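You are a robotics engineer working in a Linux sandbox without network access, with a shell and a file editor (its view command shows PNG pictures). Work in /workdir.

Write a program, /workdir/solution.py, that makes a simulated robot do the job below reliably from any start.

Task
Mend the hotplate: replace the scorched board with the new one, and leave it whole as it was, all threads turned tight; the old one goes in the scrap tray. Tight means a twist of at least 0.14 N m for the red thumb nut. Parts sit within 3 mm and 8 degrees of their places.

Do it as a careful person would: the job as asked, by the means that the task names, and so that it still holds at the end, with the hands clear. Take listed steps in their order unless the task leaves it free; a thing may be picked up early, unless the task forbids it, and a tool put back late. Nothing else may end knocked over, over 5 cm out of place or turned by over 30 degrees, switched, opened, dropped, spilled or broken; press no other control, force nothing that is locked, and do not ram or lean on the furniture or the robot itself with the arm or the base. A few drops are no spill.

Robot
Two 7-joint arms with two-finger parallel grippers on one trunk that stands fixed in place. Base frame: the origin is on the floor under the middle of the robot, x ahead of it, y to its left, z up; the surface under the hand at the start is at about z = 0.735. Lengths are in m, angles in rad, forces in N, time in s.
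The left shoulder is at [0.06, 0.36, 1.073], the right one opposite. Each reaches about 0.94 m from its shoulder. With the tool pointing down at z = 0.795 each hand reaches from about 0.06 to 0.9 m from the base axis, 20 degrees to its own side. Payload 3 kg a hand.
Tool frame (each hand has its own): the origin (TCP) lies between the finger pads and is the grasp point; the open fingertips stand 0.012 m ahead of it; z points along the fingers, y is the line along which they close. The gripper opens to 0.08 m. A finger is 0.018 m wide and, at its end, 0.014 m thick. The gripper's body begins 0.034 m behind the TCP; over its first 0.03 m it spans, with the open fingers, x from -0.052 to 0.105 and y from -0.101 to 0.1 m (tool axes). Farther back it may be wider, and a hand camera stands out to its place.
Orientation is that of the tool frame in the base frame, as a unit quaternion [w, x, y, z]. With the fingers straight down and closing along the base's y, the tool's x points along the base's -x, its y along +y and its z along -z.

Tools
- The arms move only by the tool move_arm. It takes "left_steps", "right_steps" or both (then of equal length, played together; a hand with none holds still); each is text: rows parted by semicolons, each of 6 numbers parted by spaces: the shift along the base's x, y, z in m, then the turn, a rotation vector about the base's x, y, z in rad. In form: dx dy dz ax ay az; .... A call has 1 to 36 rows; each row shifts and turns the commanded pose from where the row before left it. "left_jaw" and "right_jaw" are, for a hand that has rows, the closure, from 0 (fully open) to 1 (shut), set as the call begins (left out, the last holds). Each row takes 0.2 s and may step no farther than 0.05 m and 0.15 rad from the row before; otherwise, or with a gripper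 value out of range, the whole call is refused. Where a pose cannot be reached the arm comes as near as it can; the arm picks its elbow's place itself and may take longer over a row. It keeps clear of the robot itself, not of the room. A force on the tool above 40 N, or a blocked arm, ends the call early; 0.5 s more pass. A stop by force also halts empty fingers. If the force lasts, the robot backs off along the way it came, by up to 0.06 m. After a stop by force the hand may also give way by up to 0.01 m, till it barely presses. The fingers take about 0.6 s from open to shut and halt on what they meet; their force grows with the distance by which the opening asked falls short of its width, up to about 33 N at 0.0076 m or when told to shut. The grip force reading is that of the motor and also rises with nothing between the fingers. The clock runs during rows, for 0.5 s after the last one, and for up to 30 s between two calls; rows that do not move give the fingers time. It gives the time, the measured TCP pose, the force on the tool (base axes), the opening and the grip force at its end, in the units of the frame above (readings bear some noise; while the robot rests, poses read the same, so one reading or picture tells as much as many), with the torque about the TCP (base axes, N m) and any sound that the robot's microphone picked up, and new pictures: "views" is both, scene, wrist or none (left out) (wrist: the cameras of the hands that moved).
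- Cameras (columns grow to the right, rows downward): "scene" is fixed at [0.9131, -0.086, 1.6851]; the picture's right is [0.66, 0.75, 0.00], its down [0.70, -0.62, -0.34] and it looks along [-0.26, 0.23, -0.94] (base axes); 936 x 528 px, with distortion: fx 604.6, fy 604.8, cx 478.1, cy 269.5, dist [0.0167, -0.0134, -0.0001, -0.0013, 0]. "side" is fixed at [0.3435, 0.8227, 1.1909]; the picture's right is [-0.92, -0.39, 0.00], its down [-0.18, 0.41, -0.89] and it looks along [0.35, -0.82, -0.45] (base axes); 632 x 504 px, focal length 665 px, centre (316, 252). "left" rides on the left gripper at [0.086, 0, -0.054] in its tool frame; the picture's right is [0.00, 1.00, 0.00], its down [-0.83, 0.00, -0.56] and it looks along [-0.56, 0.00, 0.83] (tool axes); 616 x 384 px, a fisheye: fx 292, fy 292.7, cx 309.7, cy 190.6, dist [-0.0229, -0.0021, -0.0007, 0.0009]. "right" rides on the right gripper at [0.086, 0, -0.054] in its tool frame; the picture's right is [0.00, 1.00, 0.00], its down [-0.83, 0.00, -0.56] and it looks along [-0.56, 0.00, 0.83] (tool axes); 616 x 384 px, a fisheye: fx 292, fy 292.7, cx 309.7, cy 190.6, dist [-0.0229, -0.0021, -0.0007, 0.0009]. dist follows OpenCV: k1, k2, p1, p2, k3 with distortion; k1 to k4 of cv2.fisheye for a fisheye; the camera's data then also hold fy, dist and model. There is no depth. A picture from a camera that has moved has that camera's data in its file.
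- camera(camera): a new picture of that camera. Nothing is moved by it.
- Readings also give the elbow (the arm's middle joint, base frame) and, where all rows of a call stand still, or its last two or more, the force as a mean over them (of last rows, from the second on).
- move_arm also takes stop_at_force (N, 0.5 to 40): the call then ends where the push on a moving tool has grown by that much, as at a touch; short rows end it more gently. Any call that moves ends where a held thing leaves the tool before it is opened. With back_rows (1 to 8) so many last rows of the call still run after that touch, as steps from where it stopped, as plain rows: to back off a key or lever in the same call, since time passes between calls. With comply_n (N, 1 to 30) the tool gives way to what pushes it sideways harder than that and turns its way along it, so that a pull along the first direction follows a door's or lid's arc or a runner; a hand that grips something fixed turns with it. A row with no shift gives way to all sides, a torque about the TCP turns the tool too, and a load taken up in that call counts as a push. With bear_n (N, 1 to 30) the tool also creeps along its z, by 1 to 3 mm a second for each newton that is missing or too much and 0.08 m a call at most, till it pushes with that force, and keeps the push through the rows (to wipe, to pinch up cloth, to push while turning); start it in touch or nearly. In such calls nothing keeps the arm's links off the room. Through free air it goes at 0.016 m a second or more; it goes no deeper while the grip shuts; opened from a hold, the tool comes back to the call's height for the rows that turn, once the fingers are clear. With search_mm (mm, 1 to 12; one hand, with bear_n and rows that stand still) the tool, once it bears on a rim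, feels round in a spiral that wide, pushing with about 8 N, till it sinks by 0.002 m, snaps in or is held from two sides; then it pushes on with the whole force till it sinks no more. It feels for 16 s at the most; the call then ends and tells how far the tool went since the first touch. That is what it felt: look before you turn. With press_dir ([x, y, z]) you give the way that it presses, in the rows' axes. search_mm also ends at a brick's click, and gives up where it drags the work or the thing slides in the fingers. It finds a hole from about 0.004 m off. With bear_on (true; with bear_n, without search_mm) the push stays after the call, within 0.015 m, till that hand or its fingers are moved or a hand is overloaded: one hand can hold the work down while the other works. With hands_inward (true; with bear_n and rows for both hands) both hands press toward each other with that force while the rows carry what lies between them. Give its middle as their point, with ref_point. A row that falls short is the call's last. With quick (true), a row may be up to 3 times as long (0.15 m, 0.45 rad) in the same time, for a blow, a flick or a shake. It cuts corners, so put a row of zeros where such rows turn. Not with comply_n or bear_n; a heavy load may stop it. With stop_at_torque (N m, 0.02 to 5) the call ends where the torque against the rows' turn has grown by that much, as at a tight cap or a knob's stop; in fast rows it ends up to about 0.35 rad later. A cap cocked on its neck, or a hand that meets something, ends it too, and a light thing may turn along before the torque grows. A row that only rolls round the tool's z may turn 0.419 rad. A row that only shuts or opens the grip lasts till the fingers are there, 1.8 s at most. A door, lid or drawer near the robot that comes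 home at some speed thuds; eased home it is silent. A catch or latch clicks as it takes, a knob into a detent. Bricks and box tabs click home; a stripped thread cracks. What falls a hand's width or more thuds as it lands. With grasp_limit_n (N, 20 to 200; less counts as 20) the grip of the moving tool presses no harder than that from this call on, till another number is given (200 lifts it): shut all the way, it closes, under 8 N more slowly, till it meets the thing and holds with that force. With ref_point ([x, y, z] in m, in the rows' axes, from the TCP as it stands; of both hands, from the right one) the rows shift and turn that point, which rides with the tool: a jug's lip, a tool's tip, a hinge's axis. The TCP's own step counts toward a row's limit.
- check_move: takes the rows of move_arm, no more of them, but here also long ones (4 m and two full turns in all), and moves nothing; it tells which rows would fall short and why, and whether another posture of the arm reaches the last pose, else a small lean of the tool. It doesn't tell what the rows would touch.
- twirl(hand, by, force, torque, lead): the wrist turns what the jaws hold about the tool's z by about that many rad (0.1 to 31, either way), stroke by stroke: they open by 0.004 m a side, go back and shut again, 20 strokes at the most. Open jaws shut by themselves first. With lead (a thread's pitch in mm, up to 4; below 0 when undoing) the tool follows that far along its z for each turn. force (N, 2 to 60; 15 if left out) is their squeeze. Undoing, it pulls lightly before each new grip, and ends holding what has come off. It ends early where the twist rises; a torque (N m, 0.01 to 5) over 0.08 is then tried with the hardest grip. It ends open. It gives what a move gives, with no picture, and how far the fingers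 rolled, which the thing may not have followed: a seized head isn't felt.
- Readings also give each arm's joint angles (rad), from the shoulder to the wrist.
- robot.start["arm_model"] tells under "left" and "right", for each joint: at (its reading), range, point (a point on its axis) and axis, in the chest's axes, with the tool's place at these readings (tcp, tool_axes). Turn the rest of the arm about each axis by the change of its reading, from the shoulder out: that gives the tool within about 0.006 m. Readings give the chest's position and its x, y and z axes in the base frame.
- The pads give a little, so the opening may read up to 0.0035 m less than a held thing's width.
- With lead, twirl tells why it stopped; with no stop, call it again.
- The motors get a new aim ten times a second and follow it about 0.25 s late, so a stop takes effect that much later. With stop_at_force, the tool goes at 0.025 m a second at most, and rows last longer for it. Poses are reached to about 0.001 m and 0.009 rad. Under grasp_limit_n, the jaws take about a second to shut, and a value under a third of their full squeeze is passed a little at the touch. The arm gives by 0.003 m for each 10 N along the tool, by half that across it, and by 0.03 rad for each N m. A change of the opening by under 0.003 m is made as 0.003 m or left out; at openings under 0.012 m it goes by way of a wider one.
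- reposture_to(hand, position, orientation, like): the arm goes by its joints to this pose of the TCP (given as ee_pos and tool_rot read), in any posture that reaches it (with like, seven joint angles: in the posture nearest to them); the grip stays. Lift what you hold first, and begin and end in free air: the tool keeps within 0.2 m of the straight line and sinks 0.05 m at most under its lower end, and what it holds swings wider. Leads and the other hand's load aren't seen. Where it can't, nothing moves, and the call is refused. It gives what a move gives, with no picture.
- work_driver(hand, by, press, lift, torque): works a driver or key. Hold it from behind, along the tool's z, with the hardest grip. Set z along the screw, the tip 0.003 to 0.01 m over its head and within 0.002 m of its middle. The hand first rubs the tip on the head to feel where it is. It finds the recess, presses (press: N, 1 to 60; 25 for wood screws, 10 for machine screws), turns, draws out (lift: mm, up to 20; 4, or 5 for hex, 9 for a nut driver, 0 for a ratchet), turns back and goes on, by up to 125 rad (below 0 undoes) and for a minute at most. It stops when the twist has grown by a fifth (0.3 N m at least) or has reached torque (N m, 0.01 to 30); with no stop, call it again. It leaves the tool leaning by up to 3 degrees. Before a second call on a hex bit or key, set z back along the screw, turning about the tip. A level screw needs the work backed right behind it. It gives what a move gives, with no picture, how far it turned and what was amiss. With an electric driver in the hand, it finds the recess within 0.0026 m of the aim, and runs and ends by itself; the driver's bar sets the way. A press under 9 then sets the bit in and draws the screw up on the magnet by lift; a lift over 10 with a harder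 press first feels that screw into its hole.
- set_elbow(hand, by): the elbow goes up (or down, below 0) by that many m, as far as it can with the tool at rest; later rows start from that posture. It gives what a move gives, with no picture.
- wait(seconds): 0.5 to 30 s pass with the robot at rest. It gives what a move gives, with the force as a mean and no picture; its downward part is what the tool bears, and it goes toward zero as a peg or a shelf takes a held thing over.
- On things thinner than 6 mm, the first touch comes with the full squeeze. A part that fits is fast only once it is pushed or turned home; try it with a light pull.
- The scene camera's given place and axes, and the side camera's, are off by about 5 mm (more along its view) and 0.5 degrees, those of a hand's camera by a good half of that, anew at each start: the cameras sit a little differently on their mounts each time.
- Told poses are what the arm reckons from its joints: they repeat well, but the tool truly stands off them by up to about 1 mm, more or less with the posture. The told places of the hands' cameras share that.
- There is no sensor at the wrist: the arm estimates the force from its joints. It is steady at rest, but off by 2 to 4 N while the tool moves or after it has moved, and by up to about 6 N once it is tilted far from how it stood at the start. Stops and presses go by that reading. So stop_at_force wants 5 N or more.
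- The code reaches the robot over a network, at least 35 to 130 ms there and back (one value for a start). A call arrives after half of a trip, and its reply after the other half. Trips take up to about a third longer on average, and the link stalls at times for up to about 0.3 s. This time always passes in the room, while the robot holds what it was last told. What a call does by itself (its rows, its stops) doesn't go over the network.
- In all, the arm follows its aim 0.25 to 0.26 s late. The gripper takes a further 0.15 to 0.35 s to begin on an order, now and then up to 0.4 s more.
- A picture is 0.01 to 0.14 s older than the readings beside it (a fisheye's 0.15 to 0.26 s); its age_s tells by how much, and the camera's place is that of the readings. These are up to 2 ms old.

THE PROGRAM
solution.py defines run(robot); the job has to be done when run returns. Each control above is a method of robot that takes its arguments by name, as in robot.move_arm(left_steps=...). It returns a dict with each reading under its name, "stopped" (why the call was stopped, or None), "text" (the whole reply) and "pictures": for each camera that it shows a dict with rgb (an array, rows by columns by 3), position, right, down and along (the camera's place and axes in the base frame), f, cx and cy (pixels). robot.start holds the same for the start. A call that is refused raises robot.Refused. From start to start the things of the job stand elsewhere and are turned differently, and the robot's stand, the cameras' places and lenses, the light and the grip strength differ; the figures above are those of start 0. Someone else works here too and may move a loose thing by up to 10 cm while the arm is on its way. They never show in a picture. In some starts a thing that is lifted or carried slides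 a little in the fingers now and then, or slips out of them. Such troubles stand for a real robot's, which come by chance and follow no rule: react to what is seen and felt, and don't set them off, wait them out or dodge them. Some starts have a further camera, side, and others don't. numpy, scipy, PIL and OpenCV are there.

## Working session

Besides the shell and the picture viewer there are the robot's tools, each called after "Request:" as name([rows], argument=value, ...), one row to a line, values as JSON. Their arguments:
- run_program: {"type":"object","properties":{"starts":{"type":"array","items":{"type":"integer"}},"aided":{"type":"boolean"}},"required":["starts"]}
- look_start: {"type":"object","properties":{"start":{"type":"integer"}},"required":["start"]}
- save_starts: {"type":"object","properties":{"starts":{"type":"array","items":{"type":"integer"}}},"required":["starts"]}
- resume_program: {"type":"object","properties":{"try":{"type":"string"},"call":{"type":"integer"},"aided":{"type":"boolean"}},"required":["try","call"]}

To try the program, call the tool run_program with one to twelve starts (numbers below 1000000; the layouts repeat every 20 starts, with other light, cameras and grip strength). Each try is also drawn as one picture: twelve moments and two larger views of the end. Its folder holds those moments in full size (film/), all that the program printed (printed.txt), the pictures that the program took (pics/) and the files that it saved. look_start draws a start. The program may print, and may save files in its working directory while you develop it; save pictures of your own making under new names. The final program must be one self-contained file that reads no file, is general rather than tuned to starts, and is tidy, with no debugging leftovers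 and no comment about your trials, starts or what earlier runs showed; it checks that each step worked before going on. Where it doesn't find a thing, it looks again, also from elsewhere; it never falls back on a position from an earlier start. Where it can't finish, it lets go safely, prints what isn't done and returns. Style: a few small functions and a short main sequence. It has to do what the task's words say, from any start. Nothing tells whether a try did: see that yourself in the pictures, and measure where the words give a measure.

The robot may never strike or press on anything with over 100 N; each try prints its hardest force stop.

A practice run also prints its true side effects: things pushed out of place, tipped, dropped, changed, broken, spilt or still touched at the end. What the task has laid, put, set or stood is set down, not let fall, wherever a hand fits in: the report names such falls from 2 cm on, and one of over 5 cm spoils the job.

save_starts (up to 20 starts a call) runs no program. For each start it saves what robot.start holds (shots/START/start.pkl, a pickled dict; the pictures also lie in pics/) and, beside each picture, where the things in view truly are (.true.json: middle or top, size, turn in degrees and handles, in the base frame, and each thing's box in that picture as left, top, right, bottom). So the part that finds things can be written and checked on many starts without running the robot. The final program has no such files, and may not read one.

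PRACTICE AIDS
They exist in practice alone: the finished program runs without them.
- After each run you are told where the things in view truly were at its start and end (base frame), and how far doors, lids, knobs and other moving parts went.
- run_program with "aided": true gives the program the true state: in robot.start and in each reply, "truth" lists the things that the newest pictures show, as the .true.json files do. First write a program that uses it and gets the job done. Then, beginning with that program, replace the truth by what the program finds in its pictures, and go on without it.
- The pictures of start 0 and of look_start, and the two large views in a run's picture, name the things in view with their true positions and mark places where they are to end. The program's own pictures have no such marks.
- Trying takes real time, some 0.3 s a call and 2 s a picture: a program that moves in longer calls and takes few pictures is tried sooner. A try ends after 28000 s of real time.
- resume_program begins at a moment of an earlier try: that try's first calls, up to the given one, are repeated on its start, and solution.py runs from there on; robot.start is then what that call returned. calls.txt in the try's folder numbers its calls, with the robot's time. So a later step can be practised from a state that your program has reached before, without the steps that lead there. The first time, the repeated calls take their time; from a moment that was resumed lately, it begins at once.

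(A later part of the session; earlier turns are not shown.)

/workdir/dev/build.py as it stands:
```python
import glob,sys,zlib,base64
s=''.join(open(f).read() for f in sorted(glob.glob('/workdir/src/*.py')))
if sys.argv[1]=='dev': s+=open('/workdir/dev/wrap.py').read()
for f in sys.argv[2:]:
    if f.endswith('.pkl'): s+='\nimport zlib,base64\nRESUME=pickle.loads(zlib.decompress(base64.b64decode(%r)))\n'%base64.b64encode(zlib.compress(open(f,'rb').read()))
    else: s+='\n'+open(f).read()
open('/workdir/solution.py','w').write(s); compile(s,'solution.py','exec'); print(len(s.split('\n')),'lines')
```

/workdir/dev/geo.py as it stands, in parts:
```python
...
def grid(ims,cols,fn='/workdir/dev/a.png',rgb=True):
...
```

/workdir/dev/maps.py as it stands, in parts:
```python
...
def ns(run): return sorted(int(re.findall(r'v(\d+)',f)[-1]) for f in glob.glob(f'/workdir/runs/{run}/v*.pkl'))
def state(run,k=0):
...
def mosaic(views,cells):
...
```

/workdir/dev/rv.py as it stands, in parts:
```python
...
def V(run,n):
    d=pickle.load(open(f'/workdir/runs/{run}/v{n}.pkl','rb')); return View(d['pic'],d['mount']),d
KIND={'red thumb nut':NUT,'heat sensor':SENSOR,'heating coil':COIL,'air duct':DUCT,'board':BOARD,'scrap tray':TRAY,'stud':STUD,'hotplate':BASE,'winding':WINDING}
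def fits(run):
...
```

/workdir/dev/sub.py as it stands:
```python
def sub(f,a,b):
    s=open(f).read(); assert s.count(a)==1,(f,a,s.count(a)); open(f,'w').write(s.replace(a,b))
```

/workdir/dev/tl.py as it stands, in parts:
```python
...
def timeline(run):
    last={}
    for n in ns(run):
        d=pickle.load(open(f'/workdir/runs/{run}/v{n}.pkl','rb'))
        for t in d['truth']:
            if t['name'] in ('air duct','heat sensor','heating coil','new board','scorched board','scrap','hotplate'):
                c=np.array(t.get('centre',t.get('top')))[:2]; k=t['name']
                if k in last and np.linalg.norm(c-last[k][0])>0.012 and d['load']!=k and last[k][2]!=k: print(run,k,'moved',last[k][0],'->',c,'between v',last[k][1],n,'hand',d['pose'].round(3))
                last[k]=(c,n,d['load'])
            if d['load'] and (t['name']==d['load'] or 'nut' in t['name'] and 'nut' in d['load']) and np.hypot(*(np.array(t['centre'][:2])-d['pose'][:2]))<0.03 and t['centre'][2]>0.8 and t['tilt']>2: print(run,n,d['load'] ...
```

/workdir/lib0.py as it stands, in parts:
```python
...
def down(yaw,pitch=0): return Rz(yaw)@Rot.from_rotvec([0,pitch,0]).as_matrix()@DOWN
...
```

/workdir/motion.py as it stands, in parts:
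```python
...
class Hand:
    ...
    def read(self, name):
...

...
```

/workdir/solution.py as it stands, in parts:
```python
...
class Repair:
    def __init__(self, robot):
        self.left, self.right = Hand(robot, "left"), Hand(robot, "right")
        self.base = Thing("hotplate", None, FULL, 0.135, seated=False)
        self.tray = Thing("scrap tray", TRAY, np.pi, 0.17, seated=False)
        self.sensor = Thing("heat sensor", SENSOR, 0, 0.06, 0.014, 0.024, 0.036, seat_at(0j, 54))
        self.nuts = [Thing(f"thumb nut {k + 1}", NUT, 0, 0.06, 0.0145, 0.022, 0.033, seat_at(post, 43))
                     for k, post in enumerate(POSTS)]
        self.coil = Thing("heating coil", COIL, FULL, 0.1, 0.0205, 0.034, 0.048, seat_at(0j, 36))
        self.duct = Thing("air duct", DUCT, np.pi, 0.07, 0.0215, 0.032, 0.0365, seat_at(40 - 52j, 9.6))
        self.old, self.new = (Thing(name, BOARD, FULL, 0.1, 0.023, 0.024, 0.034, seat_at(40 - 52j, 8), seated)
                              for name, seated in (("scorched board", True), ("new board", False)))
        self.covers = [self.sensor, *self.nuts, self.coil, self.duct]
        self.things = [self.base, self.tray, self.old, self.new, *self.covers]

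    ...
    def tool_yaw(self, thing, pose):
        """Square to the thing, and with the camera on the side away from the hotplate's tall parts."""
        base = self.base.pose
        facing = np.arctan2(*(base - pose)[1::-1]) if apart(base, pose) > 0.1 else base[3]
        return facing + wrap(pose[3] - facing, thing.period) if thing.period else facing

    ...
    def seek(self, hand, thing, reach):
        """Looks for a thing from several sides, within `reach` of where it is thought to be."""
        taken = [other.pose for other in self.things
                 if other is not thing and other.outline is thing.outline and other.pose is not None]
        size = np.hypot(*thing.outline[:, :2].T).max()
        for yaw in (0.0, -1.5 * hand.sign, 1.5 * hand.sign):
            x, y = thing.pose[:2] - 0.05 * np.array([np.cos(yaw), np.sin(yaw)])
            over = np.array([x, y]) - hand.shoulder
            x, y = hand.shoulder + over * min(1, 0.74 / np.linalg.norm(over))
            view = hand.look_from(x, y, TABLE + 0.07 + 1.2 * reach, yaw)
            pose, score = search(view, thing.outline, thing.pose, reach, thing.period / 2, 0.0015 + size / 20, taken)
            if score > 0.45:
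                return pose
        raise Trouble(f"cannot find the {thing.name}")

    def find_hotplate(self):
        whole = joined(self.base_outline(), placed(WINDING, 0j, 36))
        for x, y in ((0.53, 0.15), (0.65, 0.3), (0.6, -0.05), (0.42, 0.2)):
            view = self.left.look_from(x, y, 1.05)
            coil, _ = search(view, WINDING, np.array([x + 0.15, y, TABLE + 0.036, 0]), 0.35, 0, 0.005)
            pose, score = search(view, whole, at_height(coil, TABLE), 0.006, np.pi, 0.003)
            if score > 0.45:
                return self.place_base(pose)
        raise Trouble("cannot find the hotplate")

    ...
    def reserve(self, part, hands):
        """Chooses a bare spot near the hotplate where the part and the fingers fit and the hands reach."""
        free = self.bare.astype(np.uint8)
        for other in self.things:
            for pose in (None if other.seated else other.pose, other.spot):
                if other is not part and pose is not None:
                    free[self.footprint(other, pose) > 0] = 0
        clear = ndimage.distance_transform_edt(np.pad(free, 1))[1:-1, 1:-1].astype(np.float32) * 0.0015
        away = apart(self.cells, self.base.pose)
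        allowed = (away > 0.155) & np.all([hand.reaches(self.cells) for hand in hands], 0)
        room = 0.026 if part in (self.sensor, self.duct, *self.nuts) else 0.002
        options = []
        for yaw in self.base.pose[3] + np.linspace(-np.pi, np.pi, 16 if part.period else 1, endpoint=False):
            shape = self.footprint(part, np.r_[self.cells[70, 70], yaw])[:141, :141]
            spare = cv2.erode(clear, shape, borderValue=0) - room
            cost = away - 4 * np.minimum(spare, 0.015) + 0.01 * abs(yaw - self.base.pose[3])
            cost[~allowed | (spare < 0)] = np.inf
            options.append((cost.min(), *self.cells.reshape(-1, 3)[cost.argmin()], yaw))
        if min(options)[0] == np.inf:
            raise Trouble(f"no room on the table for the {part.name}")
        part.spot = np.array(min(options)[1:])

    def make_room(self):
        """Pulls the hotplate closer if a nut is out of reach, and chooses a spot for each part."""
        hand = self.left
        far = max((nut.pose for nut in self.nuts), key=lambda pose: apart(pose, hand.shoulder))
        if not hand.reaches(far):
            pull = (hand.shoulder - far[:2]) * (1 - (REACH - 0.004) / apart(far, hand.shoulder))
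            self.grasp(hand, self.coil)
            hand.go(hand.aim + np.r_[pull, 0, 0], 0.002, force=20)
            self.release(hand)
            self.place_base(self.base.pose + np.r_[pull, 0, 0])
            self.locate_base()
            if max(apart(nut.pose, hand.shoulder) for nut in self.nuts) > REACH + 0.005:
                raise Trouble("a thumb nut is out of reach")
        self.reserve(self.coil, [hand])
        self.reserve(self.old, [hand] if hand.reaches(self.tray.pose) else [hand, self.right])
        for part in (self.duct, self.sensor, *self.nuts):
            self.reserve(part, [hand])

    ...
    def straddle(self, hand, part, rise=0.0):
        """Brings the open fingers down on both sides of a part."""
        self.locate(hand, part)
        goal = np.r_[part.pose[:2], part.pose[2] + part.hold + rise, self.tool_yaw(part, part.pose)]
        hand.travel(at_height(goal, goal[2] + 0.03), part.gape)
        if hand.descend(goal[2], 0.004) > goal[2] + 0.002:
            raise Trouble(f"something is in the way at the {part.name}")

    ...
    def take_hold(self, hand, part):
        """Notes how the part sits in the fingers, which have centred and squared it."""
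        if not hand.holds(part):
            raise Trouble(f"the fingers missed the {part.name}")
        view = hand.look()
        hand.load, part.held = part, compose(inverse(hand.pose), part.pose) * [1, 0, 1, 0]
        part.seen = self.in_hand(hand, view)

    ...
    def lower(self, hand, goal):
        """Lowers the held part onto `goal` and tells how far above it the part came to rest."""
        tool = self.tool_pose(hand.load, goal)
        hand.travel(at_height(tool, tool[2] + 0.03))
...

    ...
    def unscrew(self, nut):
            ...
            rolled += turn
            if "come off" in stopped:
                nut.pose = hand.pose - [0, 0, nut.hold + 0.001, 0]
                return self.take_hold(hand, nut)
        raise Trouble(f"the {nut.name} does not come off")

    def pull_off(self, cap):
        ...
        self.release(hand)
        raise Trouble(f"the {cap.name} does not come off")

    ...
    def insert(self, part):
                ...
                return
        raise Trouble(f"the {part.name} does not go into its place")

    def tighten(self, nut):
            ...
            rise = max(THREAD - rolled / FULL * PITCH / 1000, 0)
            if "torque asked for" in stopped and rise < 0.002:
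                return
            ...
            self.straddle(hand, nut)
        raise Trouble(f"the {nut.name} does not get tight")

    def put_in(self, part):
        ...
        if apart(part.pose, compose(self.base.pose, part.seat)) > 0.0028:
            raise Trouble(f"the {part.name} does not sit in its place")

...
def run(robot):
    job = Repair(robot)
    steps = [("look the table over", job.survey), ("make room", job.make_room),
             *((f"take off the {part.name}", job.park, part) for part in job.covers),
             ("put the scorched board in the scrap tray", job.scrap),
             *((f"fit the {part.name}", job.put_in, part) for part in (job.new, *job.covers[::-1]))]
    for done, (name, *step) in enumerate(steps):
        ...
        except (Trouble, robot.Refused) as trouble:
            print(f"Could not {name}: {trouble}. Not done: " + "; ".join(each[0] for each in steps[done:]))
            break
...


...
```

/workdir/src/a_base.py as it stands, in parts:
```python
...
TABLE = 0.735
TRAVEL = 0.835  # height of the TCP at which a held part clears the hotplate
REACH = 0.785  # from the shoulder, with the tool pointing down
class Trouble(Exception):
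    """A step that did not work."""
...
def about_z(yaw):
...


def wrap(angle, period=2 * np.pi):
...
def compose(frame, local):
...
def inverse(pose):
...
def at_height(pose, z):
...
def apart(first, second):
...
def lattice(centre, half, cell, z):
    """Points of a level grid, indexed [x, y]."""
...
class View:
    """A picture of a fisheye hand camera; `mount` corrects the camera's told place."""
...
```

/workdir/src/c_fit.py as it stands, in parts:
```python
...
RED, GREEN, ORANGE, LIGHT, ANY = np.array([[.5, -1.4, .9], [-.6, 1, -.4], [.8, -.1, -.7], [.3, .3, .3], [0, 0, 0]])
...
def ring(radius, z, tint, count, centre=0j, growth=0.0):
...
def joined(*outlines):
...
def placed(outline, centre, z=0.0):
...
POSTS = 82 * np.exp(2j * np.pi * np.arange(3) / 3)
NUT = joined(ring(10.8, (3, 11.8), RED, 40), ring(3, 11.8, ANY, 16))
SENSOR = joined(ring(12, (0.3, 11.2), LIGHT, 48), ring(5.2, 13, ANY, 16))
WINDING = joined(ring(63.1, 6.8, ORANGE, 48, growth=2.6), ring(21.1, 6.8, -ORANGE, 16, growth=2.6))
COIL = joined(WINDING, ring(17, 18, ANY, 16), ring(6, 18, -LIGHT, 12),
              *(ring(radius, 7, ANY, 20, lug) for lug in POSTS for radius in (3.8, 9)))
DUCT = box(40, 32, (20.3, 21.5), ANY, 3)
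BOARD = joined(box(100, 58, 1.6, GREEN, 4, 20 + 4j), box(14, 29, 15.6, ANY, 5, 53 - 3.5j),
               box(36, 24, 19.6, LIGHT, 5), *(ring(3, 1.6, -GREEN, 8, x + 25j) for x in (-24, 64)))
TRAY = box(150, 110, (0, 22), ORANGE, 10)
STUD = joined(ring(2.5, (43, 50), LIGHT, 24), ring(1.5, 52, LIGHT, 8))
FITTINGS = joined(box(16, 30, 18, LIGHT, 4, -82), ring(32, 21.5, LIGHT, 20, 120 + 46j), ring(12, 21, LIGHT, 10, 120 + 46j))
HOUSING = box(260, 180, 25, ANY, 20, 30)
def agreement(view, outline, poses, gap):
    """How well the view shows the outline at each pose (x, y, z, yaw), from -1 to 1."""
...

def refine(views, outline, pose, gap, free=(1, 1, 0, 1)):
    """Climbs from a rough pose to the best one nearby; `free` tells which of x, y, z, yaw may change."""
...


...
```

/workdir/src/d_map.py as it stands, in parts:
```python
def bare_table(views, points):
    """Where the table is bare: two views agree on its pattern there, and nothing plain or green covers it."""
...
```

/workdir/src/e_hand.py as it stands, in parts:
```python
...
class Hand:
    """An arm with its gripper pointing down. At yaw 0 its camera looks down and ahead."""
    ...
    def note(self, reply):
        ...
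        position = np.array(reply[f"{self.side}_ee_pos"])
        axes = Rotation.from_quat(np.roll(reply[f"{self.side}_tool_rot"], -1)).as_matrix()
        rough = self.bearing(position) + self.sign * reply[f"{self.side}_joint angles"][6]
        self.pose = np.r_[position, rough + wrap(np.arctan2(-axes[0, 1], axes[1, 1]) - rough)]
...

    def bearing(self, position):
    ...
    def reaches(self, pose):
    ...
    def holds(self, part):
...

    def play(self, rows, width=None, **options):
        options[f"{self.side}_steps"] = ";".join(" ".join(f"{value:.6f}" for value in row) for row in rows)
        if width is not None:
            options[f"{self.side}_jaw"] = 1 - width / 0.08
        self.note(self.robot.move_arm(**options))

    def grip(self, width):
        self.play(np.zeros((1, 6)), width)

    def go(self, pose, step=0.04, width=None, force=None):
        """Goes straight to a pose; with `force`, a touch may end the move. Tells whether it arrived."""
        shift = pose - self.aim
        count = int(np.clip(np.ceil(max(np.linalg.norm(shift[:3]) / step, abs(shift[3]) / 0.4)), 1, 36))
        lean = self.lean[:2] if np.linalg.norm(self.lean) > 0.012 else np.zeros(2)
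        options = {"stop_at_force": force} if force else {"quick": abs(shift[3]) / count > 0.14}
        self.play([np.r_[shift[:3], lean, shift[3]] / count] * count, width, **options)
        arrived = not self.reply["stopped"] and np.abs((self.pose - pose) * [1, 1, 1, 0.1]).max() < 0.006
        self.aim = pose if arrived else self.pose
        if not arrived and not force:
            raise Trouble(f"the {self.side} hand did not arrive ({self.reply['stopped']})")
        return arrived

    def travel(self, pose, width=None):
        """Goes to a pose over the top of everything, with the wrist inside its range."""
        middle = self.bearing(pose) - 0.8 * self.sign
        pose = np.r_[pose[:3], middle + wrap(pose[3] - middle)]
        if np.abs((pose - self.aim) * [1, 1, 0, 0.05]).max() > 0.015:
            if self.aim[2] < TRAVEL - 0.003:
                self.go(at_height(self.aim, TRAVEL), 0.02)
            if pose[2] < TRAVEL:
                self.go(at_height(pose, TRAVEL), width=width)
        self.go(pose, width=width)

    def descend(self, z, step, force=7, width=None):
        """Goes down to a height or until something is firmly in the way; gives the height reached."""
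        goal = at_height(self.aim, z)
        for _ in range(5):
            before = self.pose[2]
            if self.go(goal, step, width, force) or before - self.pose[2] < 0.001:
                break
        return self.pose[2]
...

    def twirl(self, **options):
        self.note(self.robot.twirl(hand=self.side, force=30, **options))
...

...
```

```bash
cd /workdir; cp -r src dev/src_v1; python3 - <<'E'
import sys; sys.path.insert(0,'dev')
from sub import sub
C='src/c_fit.py'
sub(C,'SENSOR = joined(ring(12, (0.3, 11.2), LIGHT, 48), ring(5.2, 13, ANY, 16))','SENSOR = joined(ring(12, (0.3, 11.2), ANY, 24), ring(12, 11.2, LIGHT, 32), ring(5.2, 13, ANY, 16))')
s=open(C).read()
s=s[:s.index('def refine(')]+'''def extent(outline):
    return np.hypot(*outline[:, :2].T).max()


def refine(views, outline, pose, gap, free):
    """Climbs from a rough pose to the best one nearby; `free` tells which of x, y, z, yaw may change."""
    moves = np.array(list(itertools.product(*((0, -1, 1) if f else (0,) for f in free)))) / [1, 1, 1, extent(outline)]
    pixel = np.linalg.norm(views[0].origin - pose[:3]) / views[0].focal[0]
    step = gap / 2
    while step > 0.00004:
        for _ in range(4):
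            poses = pose + step * moves
            best = sum(agreement(view, outline, poses, max(2 * step, pixel)) for view in views).argmax()
            pose = poses[best]
            if best == 0:
                break
        step /= 1.6
    return pose, np.mean([agreement(view, outline, pose[None], 2 * pixel) for view in views])


def search(views, outline, pose, reach, turn, gap, rises=(0,), taken=()):
    """The pose within `reach`, `turn` and `rises` of a pose at which the views best show an outline, and how well."""
    size = extent(outline)
    spots = np.vstack([lattice(pose[:2], reach, 1.3 * gap, pose[2] + rise).reshape(-1, 3) for rise in rises])
    for other in taken:
        spots = spots[apart(spots, other) > min(size, 0.03)]
    steps = int(turn * size / gap / 1.5)
    yaws = pose[3] + np.arange(-steps, steps + 1) * turn / max(steps, 1)
    poses = np.vstack([np.c_[spots, np.full(len(spots), yaw)] for yaw in yaws])
    sparse = outline[::max(1, len(outline) // 36)]
    scores = [sum(agreement(view, sparse, chunk, gap) for view in views)
              for chunk in np.array_split(poses, len(poses) // 2000 + 1)]
    poses, fits = poses[np.argsort(-np.concatenate(scores))[:2000]], []
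    while len(poses) and len(fits) < 6:
        fits.append(refine(views, outline, poses[0], gap, (1, 1, len(views) > 1, turn)))
        poses = poses[np.abs((poses - poses[0]) * [1, 1, 1, size]).max(1) > 2 * gap]
    return max(fits, key=lambda fit: fit[1])
'''
open(C,'w').write(s)
H='src/e_hand.py'
s=open(H).read()
s=s[:s.index('    def play(self')]+'''    def play(self, rows, width=None, **options):
        options[f"{self.side}_steps"] = ";".join(" ".join(f"{value:.6f}" for value in row) for row in rows)
        if width is not None:
            options[f"{self.side}_jaw"] = 1 - width / 0.08
        self.note(self.robot.move_arm(**options))

    def grip(self, width):
        self.play(np.zeros((1, 6)), width)

    def heard(self, sound):
        return sound in self.reply.get("heard", "")

    def go(self, pose, step=0.04, width=None, force=None):
        """Goes straight to a pose; with `force`, a touch may end the move. Tells whether it arrived."""
        shift = pose - self.aim
        count = int(np.clip(np.ceil(max(np.linalg.norm(shift[:3]) / step, abs(shift[3]) / 0.4)), 1, 36))
        lean = self.lean[:2] if np.linalg.norm(self.lean) > 0.012 else np.zeros(2)
        options = {"stop_at_force": force} if force else {"quick": abs(shift[3]) / count > 0.14}
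        self.play([np.r_[shift[:3], lean, shift[3]] / count] * count, width, **options)
        arrived = not self.reply["stopped"] and np.abs((self.pose - pose) * [1, 1, 1, 0.1]).max() < 0.006
        self.aim = pose if arrived else self.pose
        if self.load and not self.holds(self.load):
            raise Trouble(f"the {self.load.name} slipped out of the fingers")
        if not arrived and not force:
            raise Trouble(f"the {self.side} hand did not arrive ({self.reply['stopped']})")
        return arrived

    def rise(self, by, step, force=None):
        self.go(at_height(self.aim, self.aim[2] + by), step, force=force)

    def travel(self, pose, width=None):
        """Goes to a pose over the top of everything, with the wrist inside its range."""
        middle = self.bearing(pose) - 0.8 * self.sign
        pose = np.r_[pose[:3], middle + wrap(pose[3] - middle)]
        if np.abs((pose - self.aim) * [1, 1, 0, 0.05]).max() > 0.015:
            if self.aim[2] < TRAVEL - 0.003:
                self.go(at_height(self.aim, TRAVEL), 0.02)
            if pose[2] < TRAVEL:
                self.go(at_height(pose, TRAVEL), width=width)
        self.go(pose, width=width)

    def descend(self, z, step):
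        """Goes down to a height or until something is firmly in the way; tells whether it arrived."""
        goal = at_height(self.aim, z)
        for _ in range(5):
            before = self.pose[2]
            if self.go(goal, step, force=7) or before - self.pose[2] < 0.001:
                break
        return self.pose[2] < z + 0.002

    def look_from(self, x, y, z, yaw=0.0):
        """A view from the given pose of the TCP, or from the nearest one in reach."""
        out = np.array([x, y]) - self.shoulder
        self.travel(np.r_[self.shoulder + out * min(1, REACH / np.linalg.norm(out)), z, yaw], 0.08)
        self.note(self.robot.wait(seconds=0.7))
        self.aim = self.aim + 0.3 * (self.pose - self.aim)
        return View(self.robot.camera(camera=self.side)["pictures"][self.side], self.mount)

    def look_round(self, place, z, back, turns):
        """Views of a place from several sides, with the TCP `back` short of it."""
        yaws = self.bearing(place) + self.sign * np.array(turns)
        return [self.look_from(place[0] - back * np.cos(yaw), place[1] - back * np.sin(yaw), z, yaw) for yaw in yaws]

'''+s[s.index('    def twirl(self'):]
open(H,'w').write(s)
E
cat > src/f_job.py <<'E'


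# ---------------------------------------------------------------- the job

@dataclass(eq=False)
class Thing:
    name: str
    outline: np.ndarray
    period: float  # it looks the same when turned by this much; 0 if it is round
    hold: float = 0.0  # height of the TCP over its foot in a grasp
    width: float = 0.0  # where it is grasped
    gape: float = 0.0  # opening with which the fingers pass it
    seat: np.ndarray = None  # its pose in the hotplate
    proud: float = 0.0  # how far over its seat it rests till it is screwed or pressed home
    seated: bool = False
    twist: float = 0.0  # turn of the fingers about a round thing, to miss what lies beside it
    pose: np.ndarray = None
    held: np.ndarray = None  # its pose in the hand
    spot: np.ndarray = None  # its place on the table


def offset(centre, z=0.0):
    return np.array([centre.real, centre.imag, z, 0.0]) / 1000


FULL = 2 * np.pi
PITCH = 0.8  # of the studs, mm
CELL = 0.0015  # of the table's map
NUDGES = 1.2 * np.array([0, -1, 1, 1j, -1j, -1 - 1j, -1 + 1j, 1 + 1j, 1 - 1j, 2, -2])


class Repair:
    def __init__(self, robot):
        self.left, self.right = Hand(robot, "left"), Hand(robot, "right")
        self.base, self.tray = Thing("hotplate", None, FULL), Thing("scrap tray", TRAY, np.pi)
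        self.sensor = Thing("heat sensor", SENSOR, 0, 0.014, 0.024, 0.036, offset(0j, 54), 0.0012)
        self.nuts = [Thing(f"thumb nut {k + 1}", NUT, 0, 0.0145, 0.022, 0.033, offset(post, 43), 0.0044)
                     for k, post in enumerate(POSTS)]
        self.coil = Thing("heating coil", COIL, FULL, 0.0205, 0.034, 0.048, offset(0j, 36))
        self.duct = Thing("air duct", DUCT, np.pi, 0.0215, 0.032, 0.0365, offset(40 - 52j, 9.6))
        self.old, self.new = (Thing(name, BOARD, FULL, 0.023, 0.024, 0.034, offset(40 - 52j, 8))
                              for name in ("scorched board", "new board"))
        self.covers = [self.sensor, *self.nuts, self.coil, self.duct]
        self.things = [self.base, self.tray, self.old, self.new, *self.covers]
        for part in (self.old, *self.covers):
            part.seated = True

    # ------------------------------------------------------------ finding things

    def base_outline(self):
        return joined(FITTINGS, *(placed(NUT, post, 43) if nut.seated else placed(STUD, post)
                                  for nut, post in zip(self.nuts, POSTS)))

    def place_base(self, pose):
        self.base.pose = pose
        for part in self.things:
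            if part.seated:
                part.pose = compose(pose, part.seat)

    def measure(self, hand, thing, near):
        """The thing's pose if it lies near the given one. Seen from opposite sides, camera errors cancel."""
        z = max(TRAVEL + 0.3 * extent(thing.outline), near[2] + 0.06)
        views = hand.look_round(near, z, 0, (0.95, 0.95 - np.pi))
        pose, score = search(views, thing.outline, near, 0.008, 0.15 * bool(thing.period), 0.002, (-0.005, 0, 0.005))
        if score > 0.42 and pose[2] > TABLE - 0.004:
            return at_height(pose, near[2]) if abs(pose[2] - near[2]) < 0.0025 else at_height(pose, max(pose[2], TABLE))

    def seek(self, hand, thing):
        """Looks round for a thing that is not where it was: on the table, on top of things, farther off."""
        taken = [other.pose for other in self.things
                 if other is not thing and other.outline is thing.outline and other.pose is not None]
        gap = min(0.0015 + extent(thing.outline) / 20, 0.005)
        for reach, top in ((0.12, 0), (0.12, 0.05), (0.24, 0)):
            views = hand.look_round(thing.pose, 0.88 + reach, reach - 0.06, (1.4, -0.7, -2.8))
            guess, _ = search(views, thing.outline, at_height(thing.pose, TABLE), reach, thing.period / 2, gap,
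                              np.arange(0, top + gap, 2.5 * gap), taken)
            pose = self.measure(hand, thing, at_height(guess, guess[2] if guess[2] > TABLE + 0.004 else TABLE))
            if pose is not None:
                return pose
            taken.append(guess)
        raise Trouble(f"cannot find the {thing.name}")

    def locate(self, hand, thing):
        pose = self.measure(hand, thing, thing.pose)
        thing.pose = self.seek(hand, thing) if pose is None else pose

    def locate_base(self):
        self.base.outline = self.base_outline()
        self.locate(self.left, self.base)
        self.place_base(at_height(self.base.pose, TABLE))

    def find_hotplate(self):
        whole = joined(self.base_outline(), placed(WINDING, 0j, 36))
        for x, y in ((0.53, 0.15), (0.65, 0.3), (0.6, -0.05), (0.42, 0.2)):
            views = [self.left.look_from(x, y, 1.05)]
            coil, _ = search(views, WINDING, np.array([x + 0.15, y, TABLE + 0.036, 0]), 0.35, 0, 0.005)
            pose, score = search(views, whole, at_height(coil, TABLE), 0.006, np.pi, 0.003)
            if score > 0.45:
                return self.place_base(pose)
        raise Trouble("cannot find the hotplate")

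    def survey(self):
        """Finds the hotplate, the tray and the new board, and maps where the table is bare."""
        self.right.rest()
        self.find_hotplate()
        x, y = self.base.pose[:2]
        self.left.calibrate(min(x, 0.72), y + 0.27)
        views = [self.left.look_from(x - 0.12, y + dy, 0.98) for dy in (0.33, 0.08, -0.17)]
        self.cells = lattice((x, y + 0.05), (0.22, 0.5), CELL, TABLE)
        self.bare = bare_table(views, self.cells)
        self.locate_base()
        self.home = self.base.pose
        for thing in (self.tray, self.new):
            thing.pose, score = max((search([view], thing.outline, np.r_[x, view.origin[1], TABLE, 0], 0.22,
                                            thing.period / 2, 0.007, taken=[self.old.pose]) for view in views[::2]),
                                    key=lambda fit: fit[1])
            if score < 0.45:
                thing.pose = self.seek(self.left, thing)

    # ------------------------------------------------------------ room on the table

    def footprint(self, thing, pose):
        outline = HOUSING if thing is self.base else thing.outline
        corners = (outline[:, :2] @ about_z(pose[3])[:2, :2].T + pose[:2] - self.cells[0, 0, :2]) / CELL
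        hull = cv2.convexHull(np.int32(np.round(corners[:, ::-1])))
        return cv2.fillConvexPoly(np.zeros(self.bare.shape, np.uint8), hull, 1)

    def clearance(self, part):
        """For each cell of the map, the distance to anything that is in the part's way."""
        free = self.bare.copy()
        for other in self.things:
            for pose in (None if other.seated else other.pose, other.spot):
                if other is not part and pose is not None:
                    free[self.footprint(other, pose) > 0] = False
        return ndimage.distance_transform_edt(np.pad(free, 1))[1:-1, 1:-1].astype(np.float32) * CELL

    def reserve(self, part):
        """Chooses a bare spot beside the hotplate where the part and the fingers fit and the hands reach."""
        base, clear = self.base.pose, self.clearance(part)
        hands = [self.left, self.right] if part is self.old else [self.left]
        allowed = (apart(self.cells, base) > 0.155) & np.all([hand.reaches(self.cells) for hand in hands], 0)
        away = apart(self.cells, base + [-0.05, 0.25, 0, 0])
        room = 0.002 if part in (self.coil, self.old) else 0.021
        options = []
        for yaw in base[3] + np.linspace(-np.pi, np.pi, 16 if part.period else 1, endpoint=False):
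            shape = self.footprint(part, np.r_[self.cells[70, 70], yaw])[:141, :141]
            spare = cv2.erode(clear, shape, borderValue=0) - room
            cost = away - 8 * np.minimum(spare, 0.012) + 0.01 * abs(yaw - base[3])
            cost[~allowed | (spare < 0)] = np.inf
            options.append((cost.min(), *self.cells.reshape(-1, 3)[cost.argmin()], yaw))
        if min(options)[0] < np.inf:
            part.spot = np.array(min(options)[1:])
        elif part.spot is None:
            raise Trouble(f"no room on the table for the {part.name}")

    def drag(self, shift):
        """Slides the whole hotplate along the table by the coil's hub."""
        self.grasp(self.left, self.coil)
        self.left.go(self.left.aim + np.r_[shift[:2], 0, 0], 0.002, force=20)
        self.release(self.left)
        self.place_base(self.base.pose + np.r_[shift[:2], 0, 0])
        self.locate_base()

    def make_room(self):
        """Pulls the hotplate closer if a nut is out of reach, and chooses a spot for each part."""
        hand = self.left
        far = max((nut.pose for nut in self.nuts), key=lambda pose: apart(pose, hand.shoulder))
        if not hand.reaches(far):
            self.drag((hand.shoulder - far[:2]) * (1 - (REACH - 0.002) / apart(far, hand.shoulder)))
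        if max(apart(nut.pose, hand.shoulder) for nut in self.nuts) > REACH + 0.005:
            raise Trouble("a thumb nut is out of reach")
        relayed = [] if hand.reaches(self.tray.pose) or self.right.reaches(self.old.pose) else [self.old]
        for part in (self.coil, *relayed, self.duct, self.sensor, *self.nuts):
            self.reserve(part)

    # ------------------------------------------------------------ handling parts

    def tool_yaw(self, thing, pose):
        """Square to the thing, and with the camera on the side away from the hotplate's tall parts."""
        base = self.base.pose
        facing = np.arctan2(*(base - pose)[1::-1]) if apart(base, pose) > 0.1 else base[3]
        return facing + (wrap(pose[3] - facing, thing.period) if thing.period else thing.twist)

    def straddle(self, hand, part):
        """Brings the open fingers down on both sides of a part."""
        self.locate(hand, part)
        hand.travel(np.r_[part.pose[:2], TRAVEL, self.tool_yaw(part, part.pose)], part.gape)
        if not hand.descend(part.pose[2] + part.hold, 0.004):
            part.twist = wrap(part.twist + 0.8, np.pi)
            raise Trouble(f"something is in the way at the {part.name}")

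    def take_hold(self, hand, part):
        """Notes how the part sits in the fingers, which have centred and squared it."""
        if not hand.holds(part):
            hand.grip(part.gape)
            part.pose = self.seek(hand, part)
            raise Trouble(f"the fingers missed the {part.name}")
        hand.load, part.twist = part, 0.0
        part.held = compose(inverse(hand.pose), part.pose) * [1, 0, 1, 0]

    def grasp(self, hand, part):
        self.straddle(hand, part)
        hand.grip(0)
        self.take_hold(hand, part)

    def lower(self, hand, goal, start=TRAVEL):
        """Lowers the held part onto `goal` and tells how far above it the part came to rest."""
        tool = compose(np.r_[goal[:3], self.tool_yaw(hand.load, goal)], inverse(hand.load.held))
        hand.travel(at_height(tool, start))
        if start < tool[2] + 0.025 or hand.descend(tool[2] + 0.022, 0.005):
            hand.descend(tool[2] - 0.005, 0.0012)
        return hand.pose[2] - tool[2]

    def release(self, hand):
        part, hand.load = hand.load, None
        part.pose = compose(hand.pose, part.held)
        hand.grip(part.gape)
        hand.rise(0.03, 0.01)

    def set_down(self, hand, goal):
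        part = hand.load
        self.lower(hand, goal)
        self.release(hand)
        part.pose[2] = goal[2]

    def let_go(self):
        """Sets down whatever is held; notes where a part that slipped out will have come down."""
        for hand in (self.left, self.right):
            part = hand.load
            if part and not hand.holds(part):
                part.pose, hand.load = at_height(compose(hand.pose, part.held), TABLE), None
            elif part and part.seated:
                self.release(hand)
            elif part:
                self.set_down(hand, part.pose if part.spot is None else part.spot)

    # ------------------------------------------------------------ taking apart

    def turn(self, nut, way, **options):
        """Twirls a nut down (1) or up (-1) its stud for a while; gives why it stopped and how far it rolled."""
        stopped, rolled = self.left.twirl(by=31 * way, lead=PITCH * way, **options)
        rise = np.clip(nut.pose[2] - way * rolled / FULL * PITCH / 1000 - TABLE - nut.seat[2], 0, 0.005)
        nut.pose = at_height(self.left.pose, TABLE + nut.seat[2] + rise)
        return stopped, rolled

    def unscrew(self, nut):
        hand = self.left
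        for _ in range(6):
            self.straddle(hand, nut)
            if "come off" in self.turn(nut, -1)[0]:
                nut.pose[2] = hand.pose[2] - nut.hold - 0.001
                return self.take_hold(hand, nut)
        raise Trouble(f"the {nut.name} does not come off")

    def pull_off(self, cap):
        hand = self.left
        self.grasp(hand, cap)
        for step in (0.0005, 0.005, 0.002):
            hand.rise(0.005, step)
            if hand.heard("pop"):
                return
            hand.rise(-0.005, 0.002)
        raise Trouble(f"the {cap.name} does not come off")

    def take_out(self, hand, part):
        if part.seated and hand is self.left:
            self.locate_base()
        if part.seated and part in self.nuts:
            self.unscrew(part)
        elif part.seated and part is self.sensor:
            self.pull_off(part)
        else:
            self.grasp(hand, part)
        part.seated = False
        hand.rise(0.025, 0.005)

    def park(self, part):
        self.reserve(part)
        self.take_out(self.left, part)
        self.set_down(self.left, part.spot)
        self.locate(self.left, part)
        if apart(part.pose, self.base.pose) < 0.12:
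            raise Trouble(f"the {part.name} still lies in the hotplate")

    def scrap(self):
        """The old board goes to the tray: with the right hand if the tray is far, by way of the table if need be."""
        board = self.old
        hand = self.left if self.left.reaches(self.tray.pose) else self.right
        if hand is self.right:
            if not hand.reaches(board.pose):
                self.park(board)
            self.left.rest()
            hand.calibrate(self.tray.pose[0] - 0.08, self.tray.pose[1])
        self.locate(hand, self.tray)
        self.take_out(hand, board)
        goals = [compose(at_height(self.tray.pose, TABLE) + [0, 0, 0, turn], offset(-20 - 4j, 4)) for turn in (0, np.pi)]
        self.set_down(hand, min(goals, key=lambda goal: apart(goal, hand.shoulder)))
        self.locate(hand, board)
        self.locate(hand, self.tray)
        if apart(compose(board.pose, offset(20 + 4j)), self.tray.pose) > 0.02 or board.pose[2] > TABLE + 0.008:
            raise Trouble("the scorched board does not lie in the tray")
        board.spot = None
        self.right.rest()

    # ------------------------------------------------------------ putting together

    def insert(self, part):
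        """Takes up a part and feels it into its seat, as far as it goes without force."""
        hand, start = self.left, TRAVEL
        self.locate_base()
        self.grasp(hand, part)
        for nudge in NUDGES:
            height = self.lower(hand, compose(self.base.pose, part.seat + offset(nudge)), start)
            if abs(height - part.proud) < 0.002:
                return
            start = hand.pose[2] + 0.004
        raise Trouble(f"the {part.name} does not go into its place")

    def tighten(self, nut):
        hand, total = self.left, 0.0
        hand.load, nut.seated, nut.pose = None, True, compose(hand.pose, nut.held)
        for _ in range(6):
            stopped, rolled = self.turn(nut, 1, torque=0.22 if total < 45 else 0.17)
            total += rolled
            if "torque asked for" in stopped and total > 25:
                return
            self.straddle(hand, nut)
        raise Trouble(f"the {nut.name} does not get tight")

    def press_home(self, cap):
        for force in (20, 27, 34):
            self.left.rise(-0.016, 0.001, force)
            if self.left.heard("snap"):
                return
        raise Trouble(f"the {cap.name} does not snap in")

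    def put_in(self, part):
        if part.seated:
            self.park(part)
        self.insert(part)
        if part in self.nuts:
            self.tighten(part)
        else:
            if part is self.sensor:
                self.press_home(part)
            self.release(self.left)
        part.seated = True
        self.locate_base()
        seat = part.pose
        self.locate(self.left, part)
        if apart(part.pose, seat) > 0.0024 or part.pose[2] > seat[2] + 0.002 or abs(part.pose[3] - seat[3]) > 0.08:
            raise Trouble(f"the {part.name} does not sit in its place")

    def slide_back(self):
        if apart(self.base.pose, self.home) > 0.025:
            self.drag(self.home - self.base.pose)

    def rest(self):
        self.left.rest()
        self.right.rest()

    def persist(self, step, *part):
        """Tries a step a few times, each time with empty hands. Gives what went wrong in the end, or None."""
        for _ in range(4):
            try:
                self.let_go()
                return step(*part)
            except (Trouble, self.left.robot.Refused) as error:
                trouble = error
        return trouble


def run(robot):
    job = Repair(robot)
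    steps = [("look the table over", job.survey), ("make room", job.make_room),
             *((f"take off the {part.name}", job.park, part) for part in job.covers),
             ("put the scorched board in the scrap tray", job.scrap),
             *((f"fit the {part.name}", job.put_in, part) for part in (job.new, *job.covers[::-1])),
             ("leave the hotplate where it stood", job.slide_back)]
    for done, (name, *step) in enumerate(steps):
        if trouble := job.persist(*step):
            print(f"Could not {name}: {trouble}. Not done: " + "; ".join(each[0] for each in steps[done:]))
            break
    job.persist(job.rest)
E
cat > dev/wrap.py <<'E'


# ======== development logging (not part of the final program)
import sys, time, pickle, traceback, functools, os
np.set_printoptions(suppress=True, linewidth=220)
LOG = {}
def _f(p): return '(%.1f %.1f %.1f %.1f)' % (*(np.asarray(p[:3]) * 1e3), np.degrees(p[3]))
def _log(*a): print(*a, file=LOG['f']); LOG['f'].flush()
def _truth(reply):
    t = reply.get('truth') or []
    return t['things'] if isinstance(t, dict) else t
def _tp(t):
    off = {'heating coil': (-0.0115, 0), 'new board': (-0.02, -0.004), 'scorched board': (-0.02, -0.004), 'hotplate': (-0.03, 0)}.get(t['name'], (0, 0))
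    y = np.radians(t['yaw']); return np.r_[np.array(t['centre'][:2]) + about_z(y)[:2, :2] @ off, t['foot_top_z'][0], y]
def _kind(o):
    for n, m in (('red thumb nut', NUT), ('heat sensor', SENSOR), ('heating coil', COIL), ('air duct', DUCT), ('board', BOARD), ('scrap tray', TRAY), ('stud', STUD), ('winding', WINDING)):
        if o is m: return n
    return 'hotplate'
class Proxy:
    def __init__(s, robot): s.r = robot; s.start = robot.start; s.Refused = robot.Refused; s.n = 0
    def __getattr__(s, name):
        def call(**kw):
            s.n += 1
            try: r = getattr(s.r, name)(**kw)
            except s.Refused as e: _log('   REFUSED', name, e); raise
            if name == 'camera':
                LOG['truth'] = _truth(r); h = getattr(LOG['job'], kw['camera'], None); LOG['pic'] = s.n; r['pictures'][kw['camera']]['n'] = s.n
                pickle.dump(dict(pic=r['pictures'][kw['camera']], truth=LOG['truth'], pose=h.pose, mount=h.mount, opening=h.opening, load=h.load and h.load.name), open(f'v{s.n}.pkl', 'wb'))
            elif name == 'twirl' or r.get('stopped') or r.get('heard') or 'stop_at_force' in kw:
                k = 'right' if 'right_steps' in kw else 'left'
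                st = str(r.get('stopped') or ''); st = 'F@' + st.split()[3] if 'changed by as much' in st else st[:90]
                _log(f'     #{s.n} {name[:5]} p{np.round(np.array(r[k + "_ee_pos"]) * 1e3, 1)} F{r[k + "_wrist_force"]} op{r[k + "_opening"]}', r.get('fingers rolled', ''), r.get('heard', ''), st)
            if 'time' in r: LOG['t'] = r['time']
            return r
        return call
_search = search
def search(views, outline, pose, reach, *a, **kw):
    p, sc = _search(views, outline, pose, reach, *a, **kw); k = _kind(outline); extra = ''
    T = [t for t in LOG.get('truth', []) if t['name'] == k or (k == 'board' and t['name'] in ('new board', 'scorched board'))]
    if T:
        t = min(T, key=lambda t: apart(_tp(t), p)); d = p - _tp(t); d[3] = wrap(d[3], np.pi) if k not in ('red thumb nut', 'heat sensor') else 0
        extra = 'err' + _f(d) + (f' tilt{t["tilt"]}' if t['tilt'] else '')
    _log(f'    v{",".join(str(v.picture["n"]) for v in views)} {k} r{reach} s{sc:.2f}', _f(p), 'd' + _f(p - pose), extra)
    return p, sc
_calibrate = calibrate
def calibrate(*a):
    m = _calibrate(*a); _log('    mount', np.round(m[0] * 1e3, 2), m[1], round(m[2] * 1e3, 3)); return m
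def _traced(name, depth):
    f = getattr(Repair, name)
    def g(self, *a):
        LOG['job'] = self
        if depth == 0: _log(f'== {name}', *[x.name for x in a if isinstance(x, Thing)], f't{LOG.get("t", 0):.0f} call {LOG["p"].n} real {time.time() - LOG["t0"]:.0f}')
        try: r = f(self, *a)
        except Trouble as e:
            if not getattr(e, 'seen', 0): _log(f'  !! TROUBLE in {name}: {e}'); e.seen = 1
            raise
        if name == 'lower': _log(f'   lower -> {r * 1e3:.1f}')
        if name == 'take_hold': _log('   held', _f(a[1].held))
        if name == 'reserve': _log('   spot', a[0].name, _f(a[0].spot))
        return r
    setattr(Repair, name, g)
for _n in ('survey', 'make_room', 'park', 'scrap', 'put_in', 'slide_back'): _traced(_n, 0)
for _n in ('lower', 'take_hold', 'reserve', 'let_go'): _traced(_n, 1)
_run = run
def run(robot):
    LOG['f'] = open('log.txt', 'w'); LOG['t0'] = time.time(); LOG['p'] = Proxy(robot)
    try: _run(LOG['p'])
    except Exception: _log(traceback.format_exc()); print('CRASH', traceback.format_exc()[-300:])
    _log('end', LOG.get('t'), 'real', time.time() - LOG['t0'])
_persist = Repair.persist
RESUME = None
def persist(self, step, *part):
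    LOG['k'] = LOG.get('k', -1) + 1; LOG['job'] = self
    if RESUME:
        if LOG['k'] < RESUME['k']: return
        if LOG['k'] == RESUME['k']:
            for t, d in zip(self.things, RESUME['things']): vars(t).update({k: d[k] for k in ('seated', 'pose', 'spot')})
            self.left.mount, self.right.mount = RESUME['mounts']; self.bare = RESUME['bare']; self.home = RESUME.get('home', self.base.pose)
            self.cells = RESUME['cells'][0] + np.stack(np.broadcast_arrays(*np.ogrid[:self.bare.shape[0], :self.bare.shape[1]], 0), -1) * 0.0015
    if hasattr(self, 'home'):
        pickle.dump(dict(k=LOG['k'], home=self.home, things=[{k: v for k, v in vars(t).items() if k != 'outline'} for t in self.things], cells=(self.cells[0, 0], self.cells.shape), bare=self.bare, mounts=(self.left.mount, self.right.mount)), open(f'state{LOG["p"].n}.pkl', 'wb'))
    return _persist(self, step, *part)
Repair.persist = persist
E
cat > dev/x_sensor.py <<'E'
def _run(robot):
    job = Repair(robot); s = job.sensor
    for step in ((job.survey,), (job.make_room,), (job.park, s)):
        if t := job.persist(*step): print('FAIL', t); return
    _log('seek test'); s.pose = s.pose + [0.05, -0.06, 0, 0]
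    for step in ((job.put_in, s), (job.park, s), (job.put_in, s), (job.slide_back,), (job.rest,)):
        if t := job.persist(*step): print('FAIL', t); return
E
cat >> dev/maps.py <<'E'
class Fake:
    start={f'{s}_{k}':v for s in ('left','right') for k,v in (('opening',.08),('ee_pos',[.6,0,1]),('tool_rot',[0,0,1,0]),('joint angles',[0]*7))}
def job_of(run,k=0):
    st=state(run,k); j=Repair(Fake); j.bare=st['bare']; j.cells=st['cells'][0]+np.stack(np.broadcast_arrays(*np.ogrid[:j.bare.shape[0],:j.bare.shape[1]],0),-1)*0.0015
    for t,d in zip(j.things,st['things']): vars(t).update({k:d[k] for k in ('seated','pose','spot')})
    return j
def drawjob(run,j):
    vs=[V(run,n) for n in ns(run)[:16]]; vs=[v for v,d in vs if abs(d['pose'][2]-0.98)<0.003]
    im=mosaic(vs,j.cells); im=(255*(im/255)**0.8); im[~j.bare]=im[~j.bare]*[0.7,0.7,0.7]+[0,0,70]; im=im.astype(np.uint8).copy()
    for t in j.things:
        o=HOUSING if t is j.base else t.outline
        for p,c in ((None if t.seated else t.pose,(0,255,0)),(t.spot,(0,255,255))):
            if p is not None: cv2.polylines(im,[cv2.convexHull(np.int32(((o[:,:2]@about_z(p[3])[:2,:2].T+p[:2]-j.cells[0,0,:2])/0.0015)[:,::-1]))],True,c,2)
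    im=im[::-1,::-1].copy(); cv2.putText(im,run,(3,14),0,0.5,(255,255,255),1); return im
def replan(run):
    j=job_of(run); j.drag=lambda s:j.place_base(j.base.pose+np.r_[s[:2],0,0])
    try: j.make_room()
    except Trouble as e: print(run,e)
    return drawjob(run,j)
E
python3 -c "
exec(open('dev/maps.py').read())
grid([replan('015_start%d'%s) for s in (20,34,35,36,28,29,30,31)],2)
"; python3 dev/build.py dev dev/x_sensor.py
```

```text
831 lines
```

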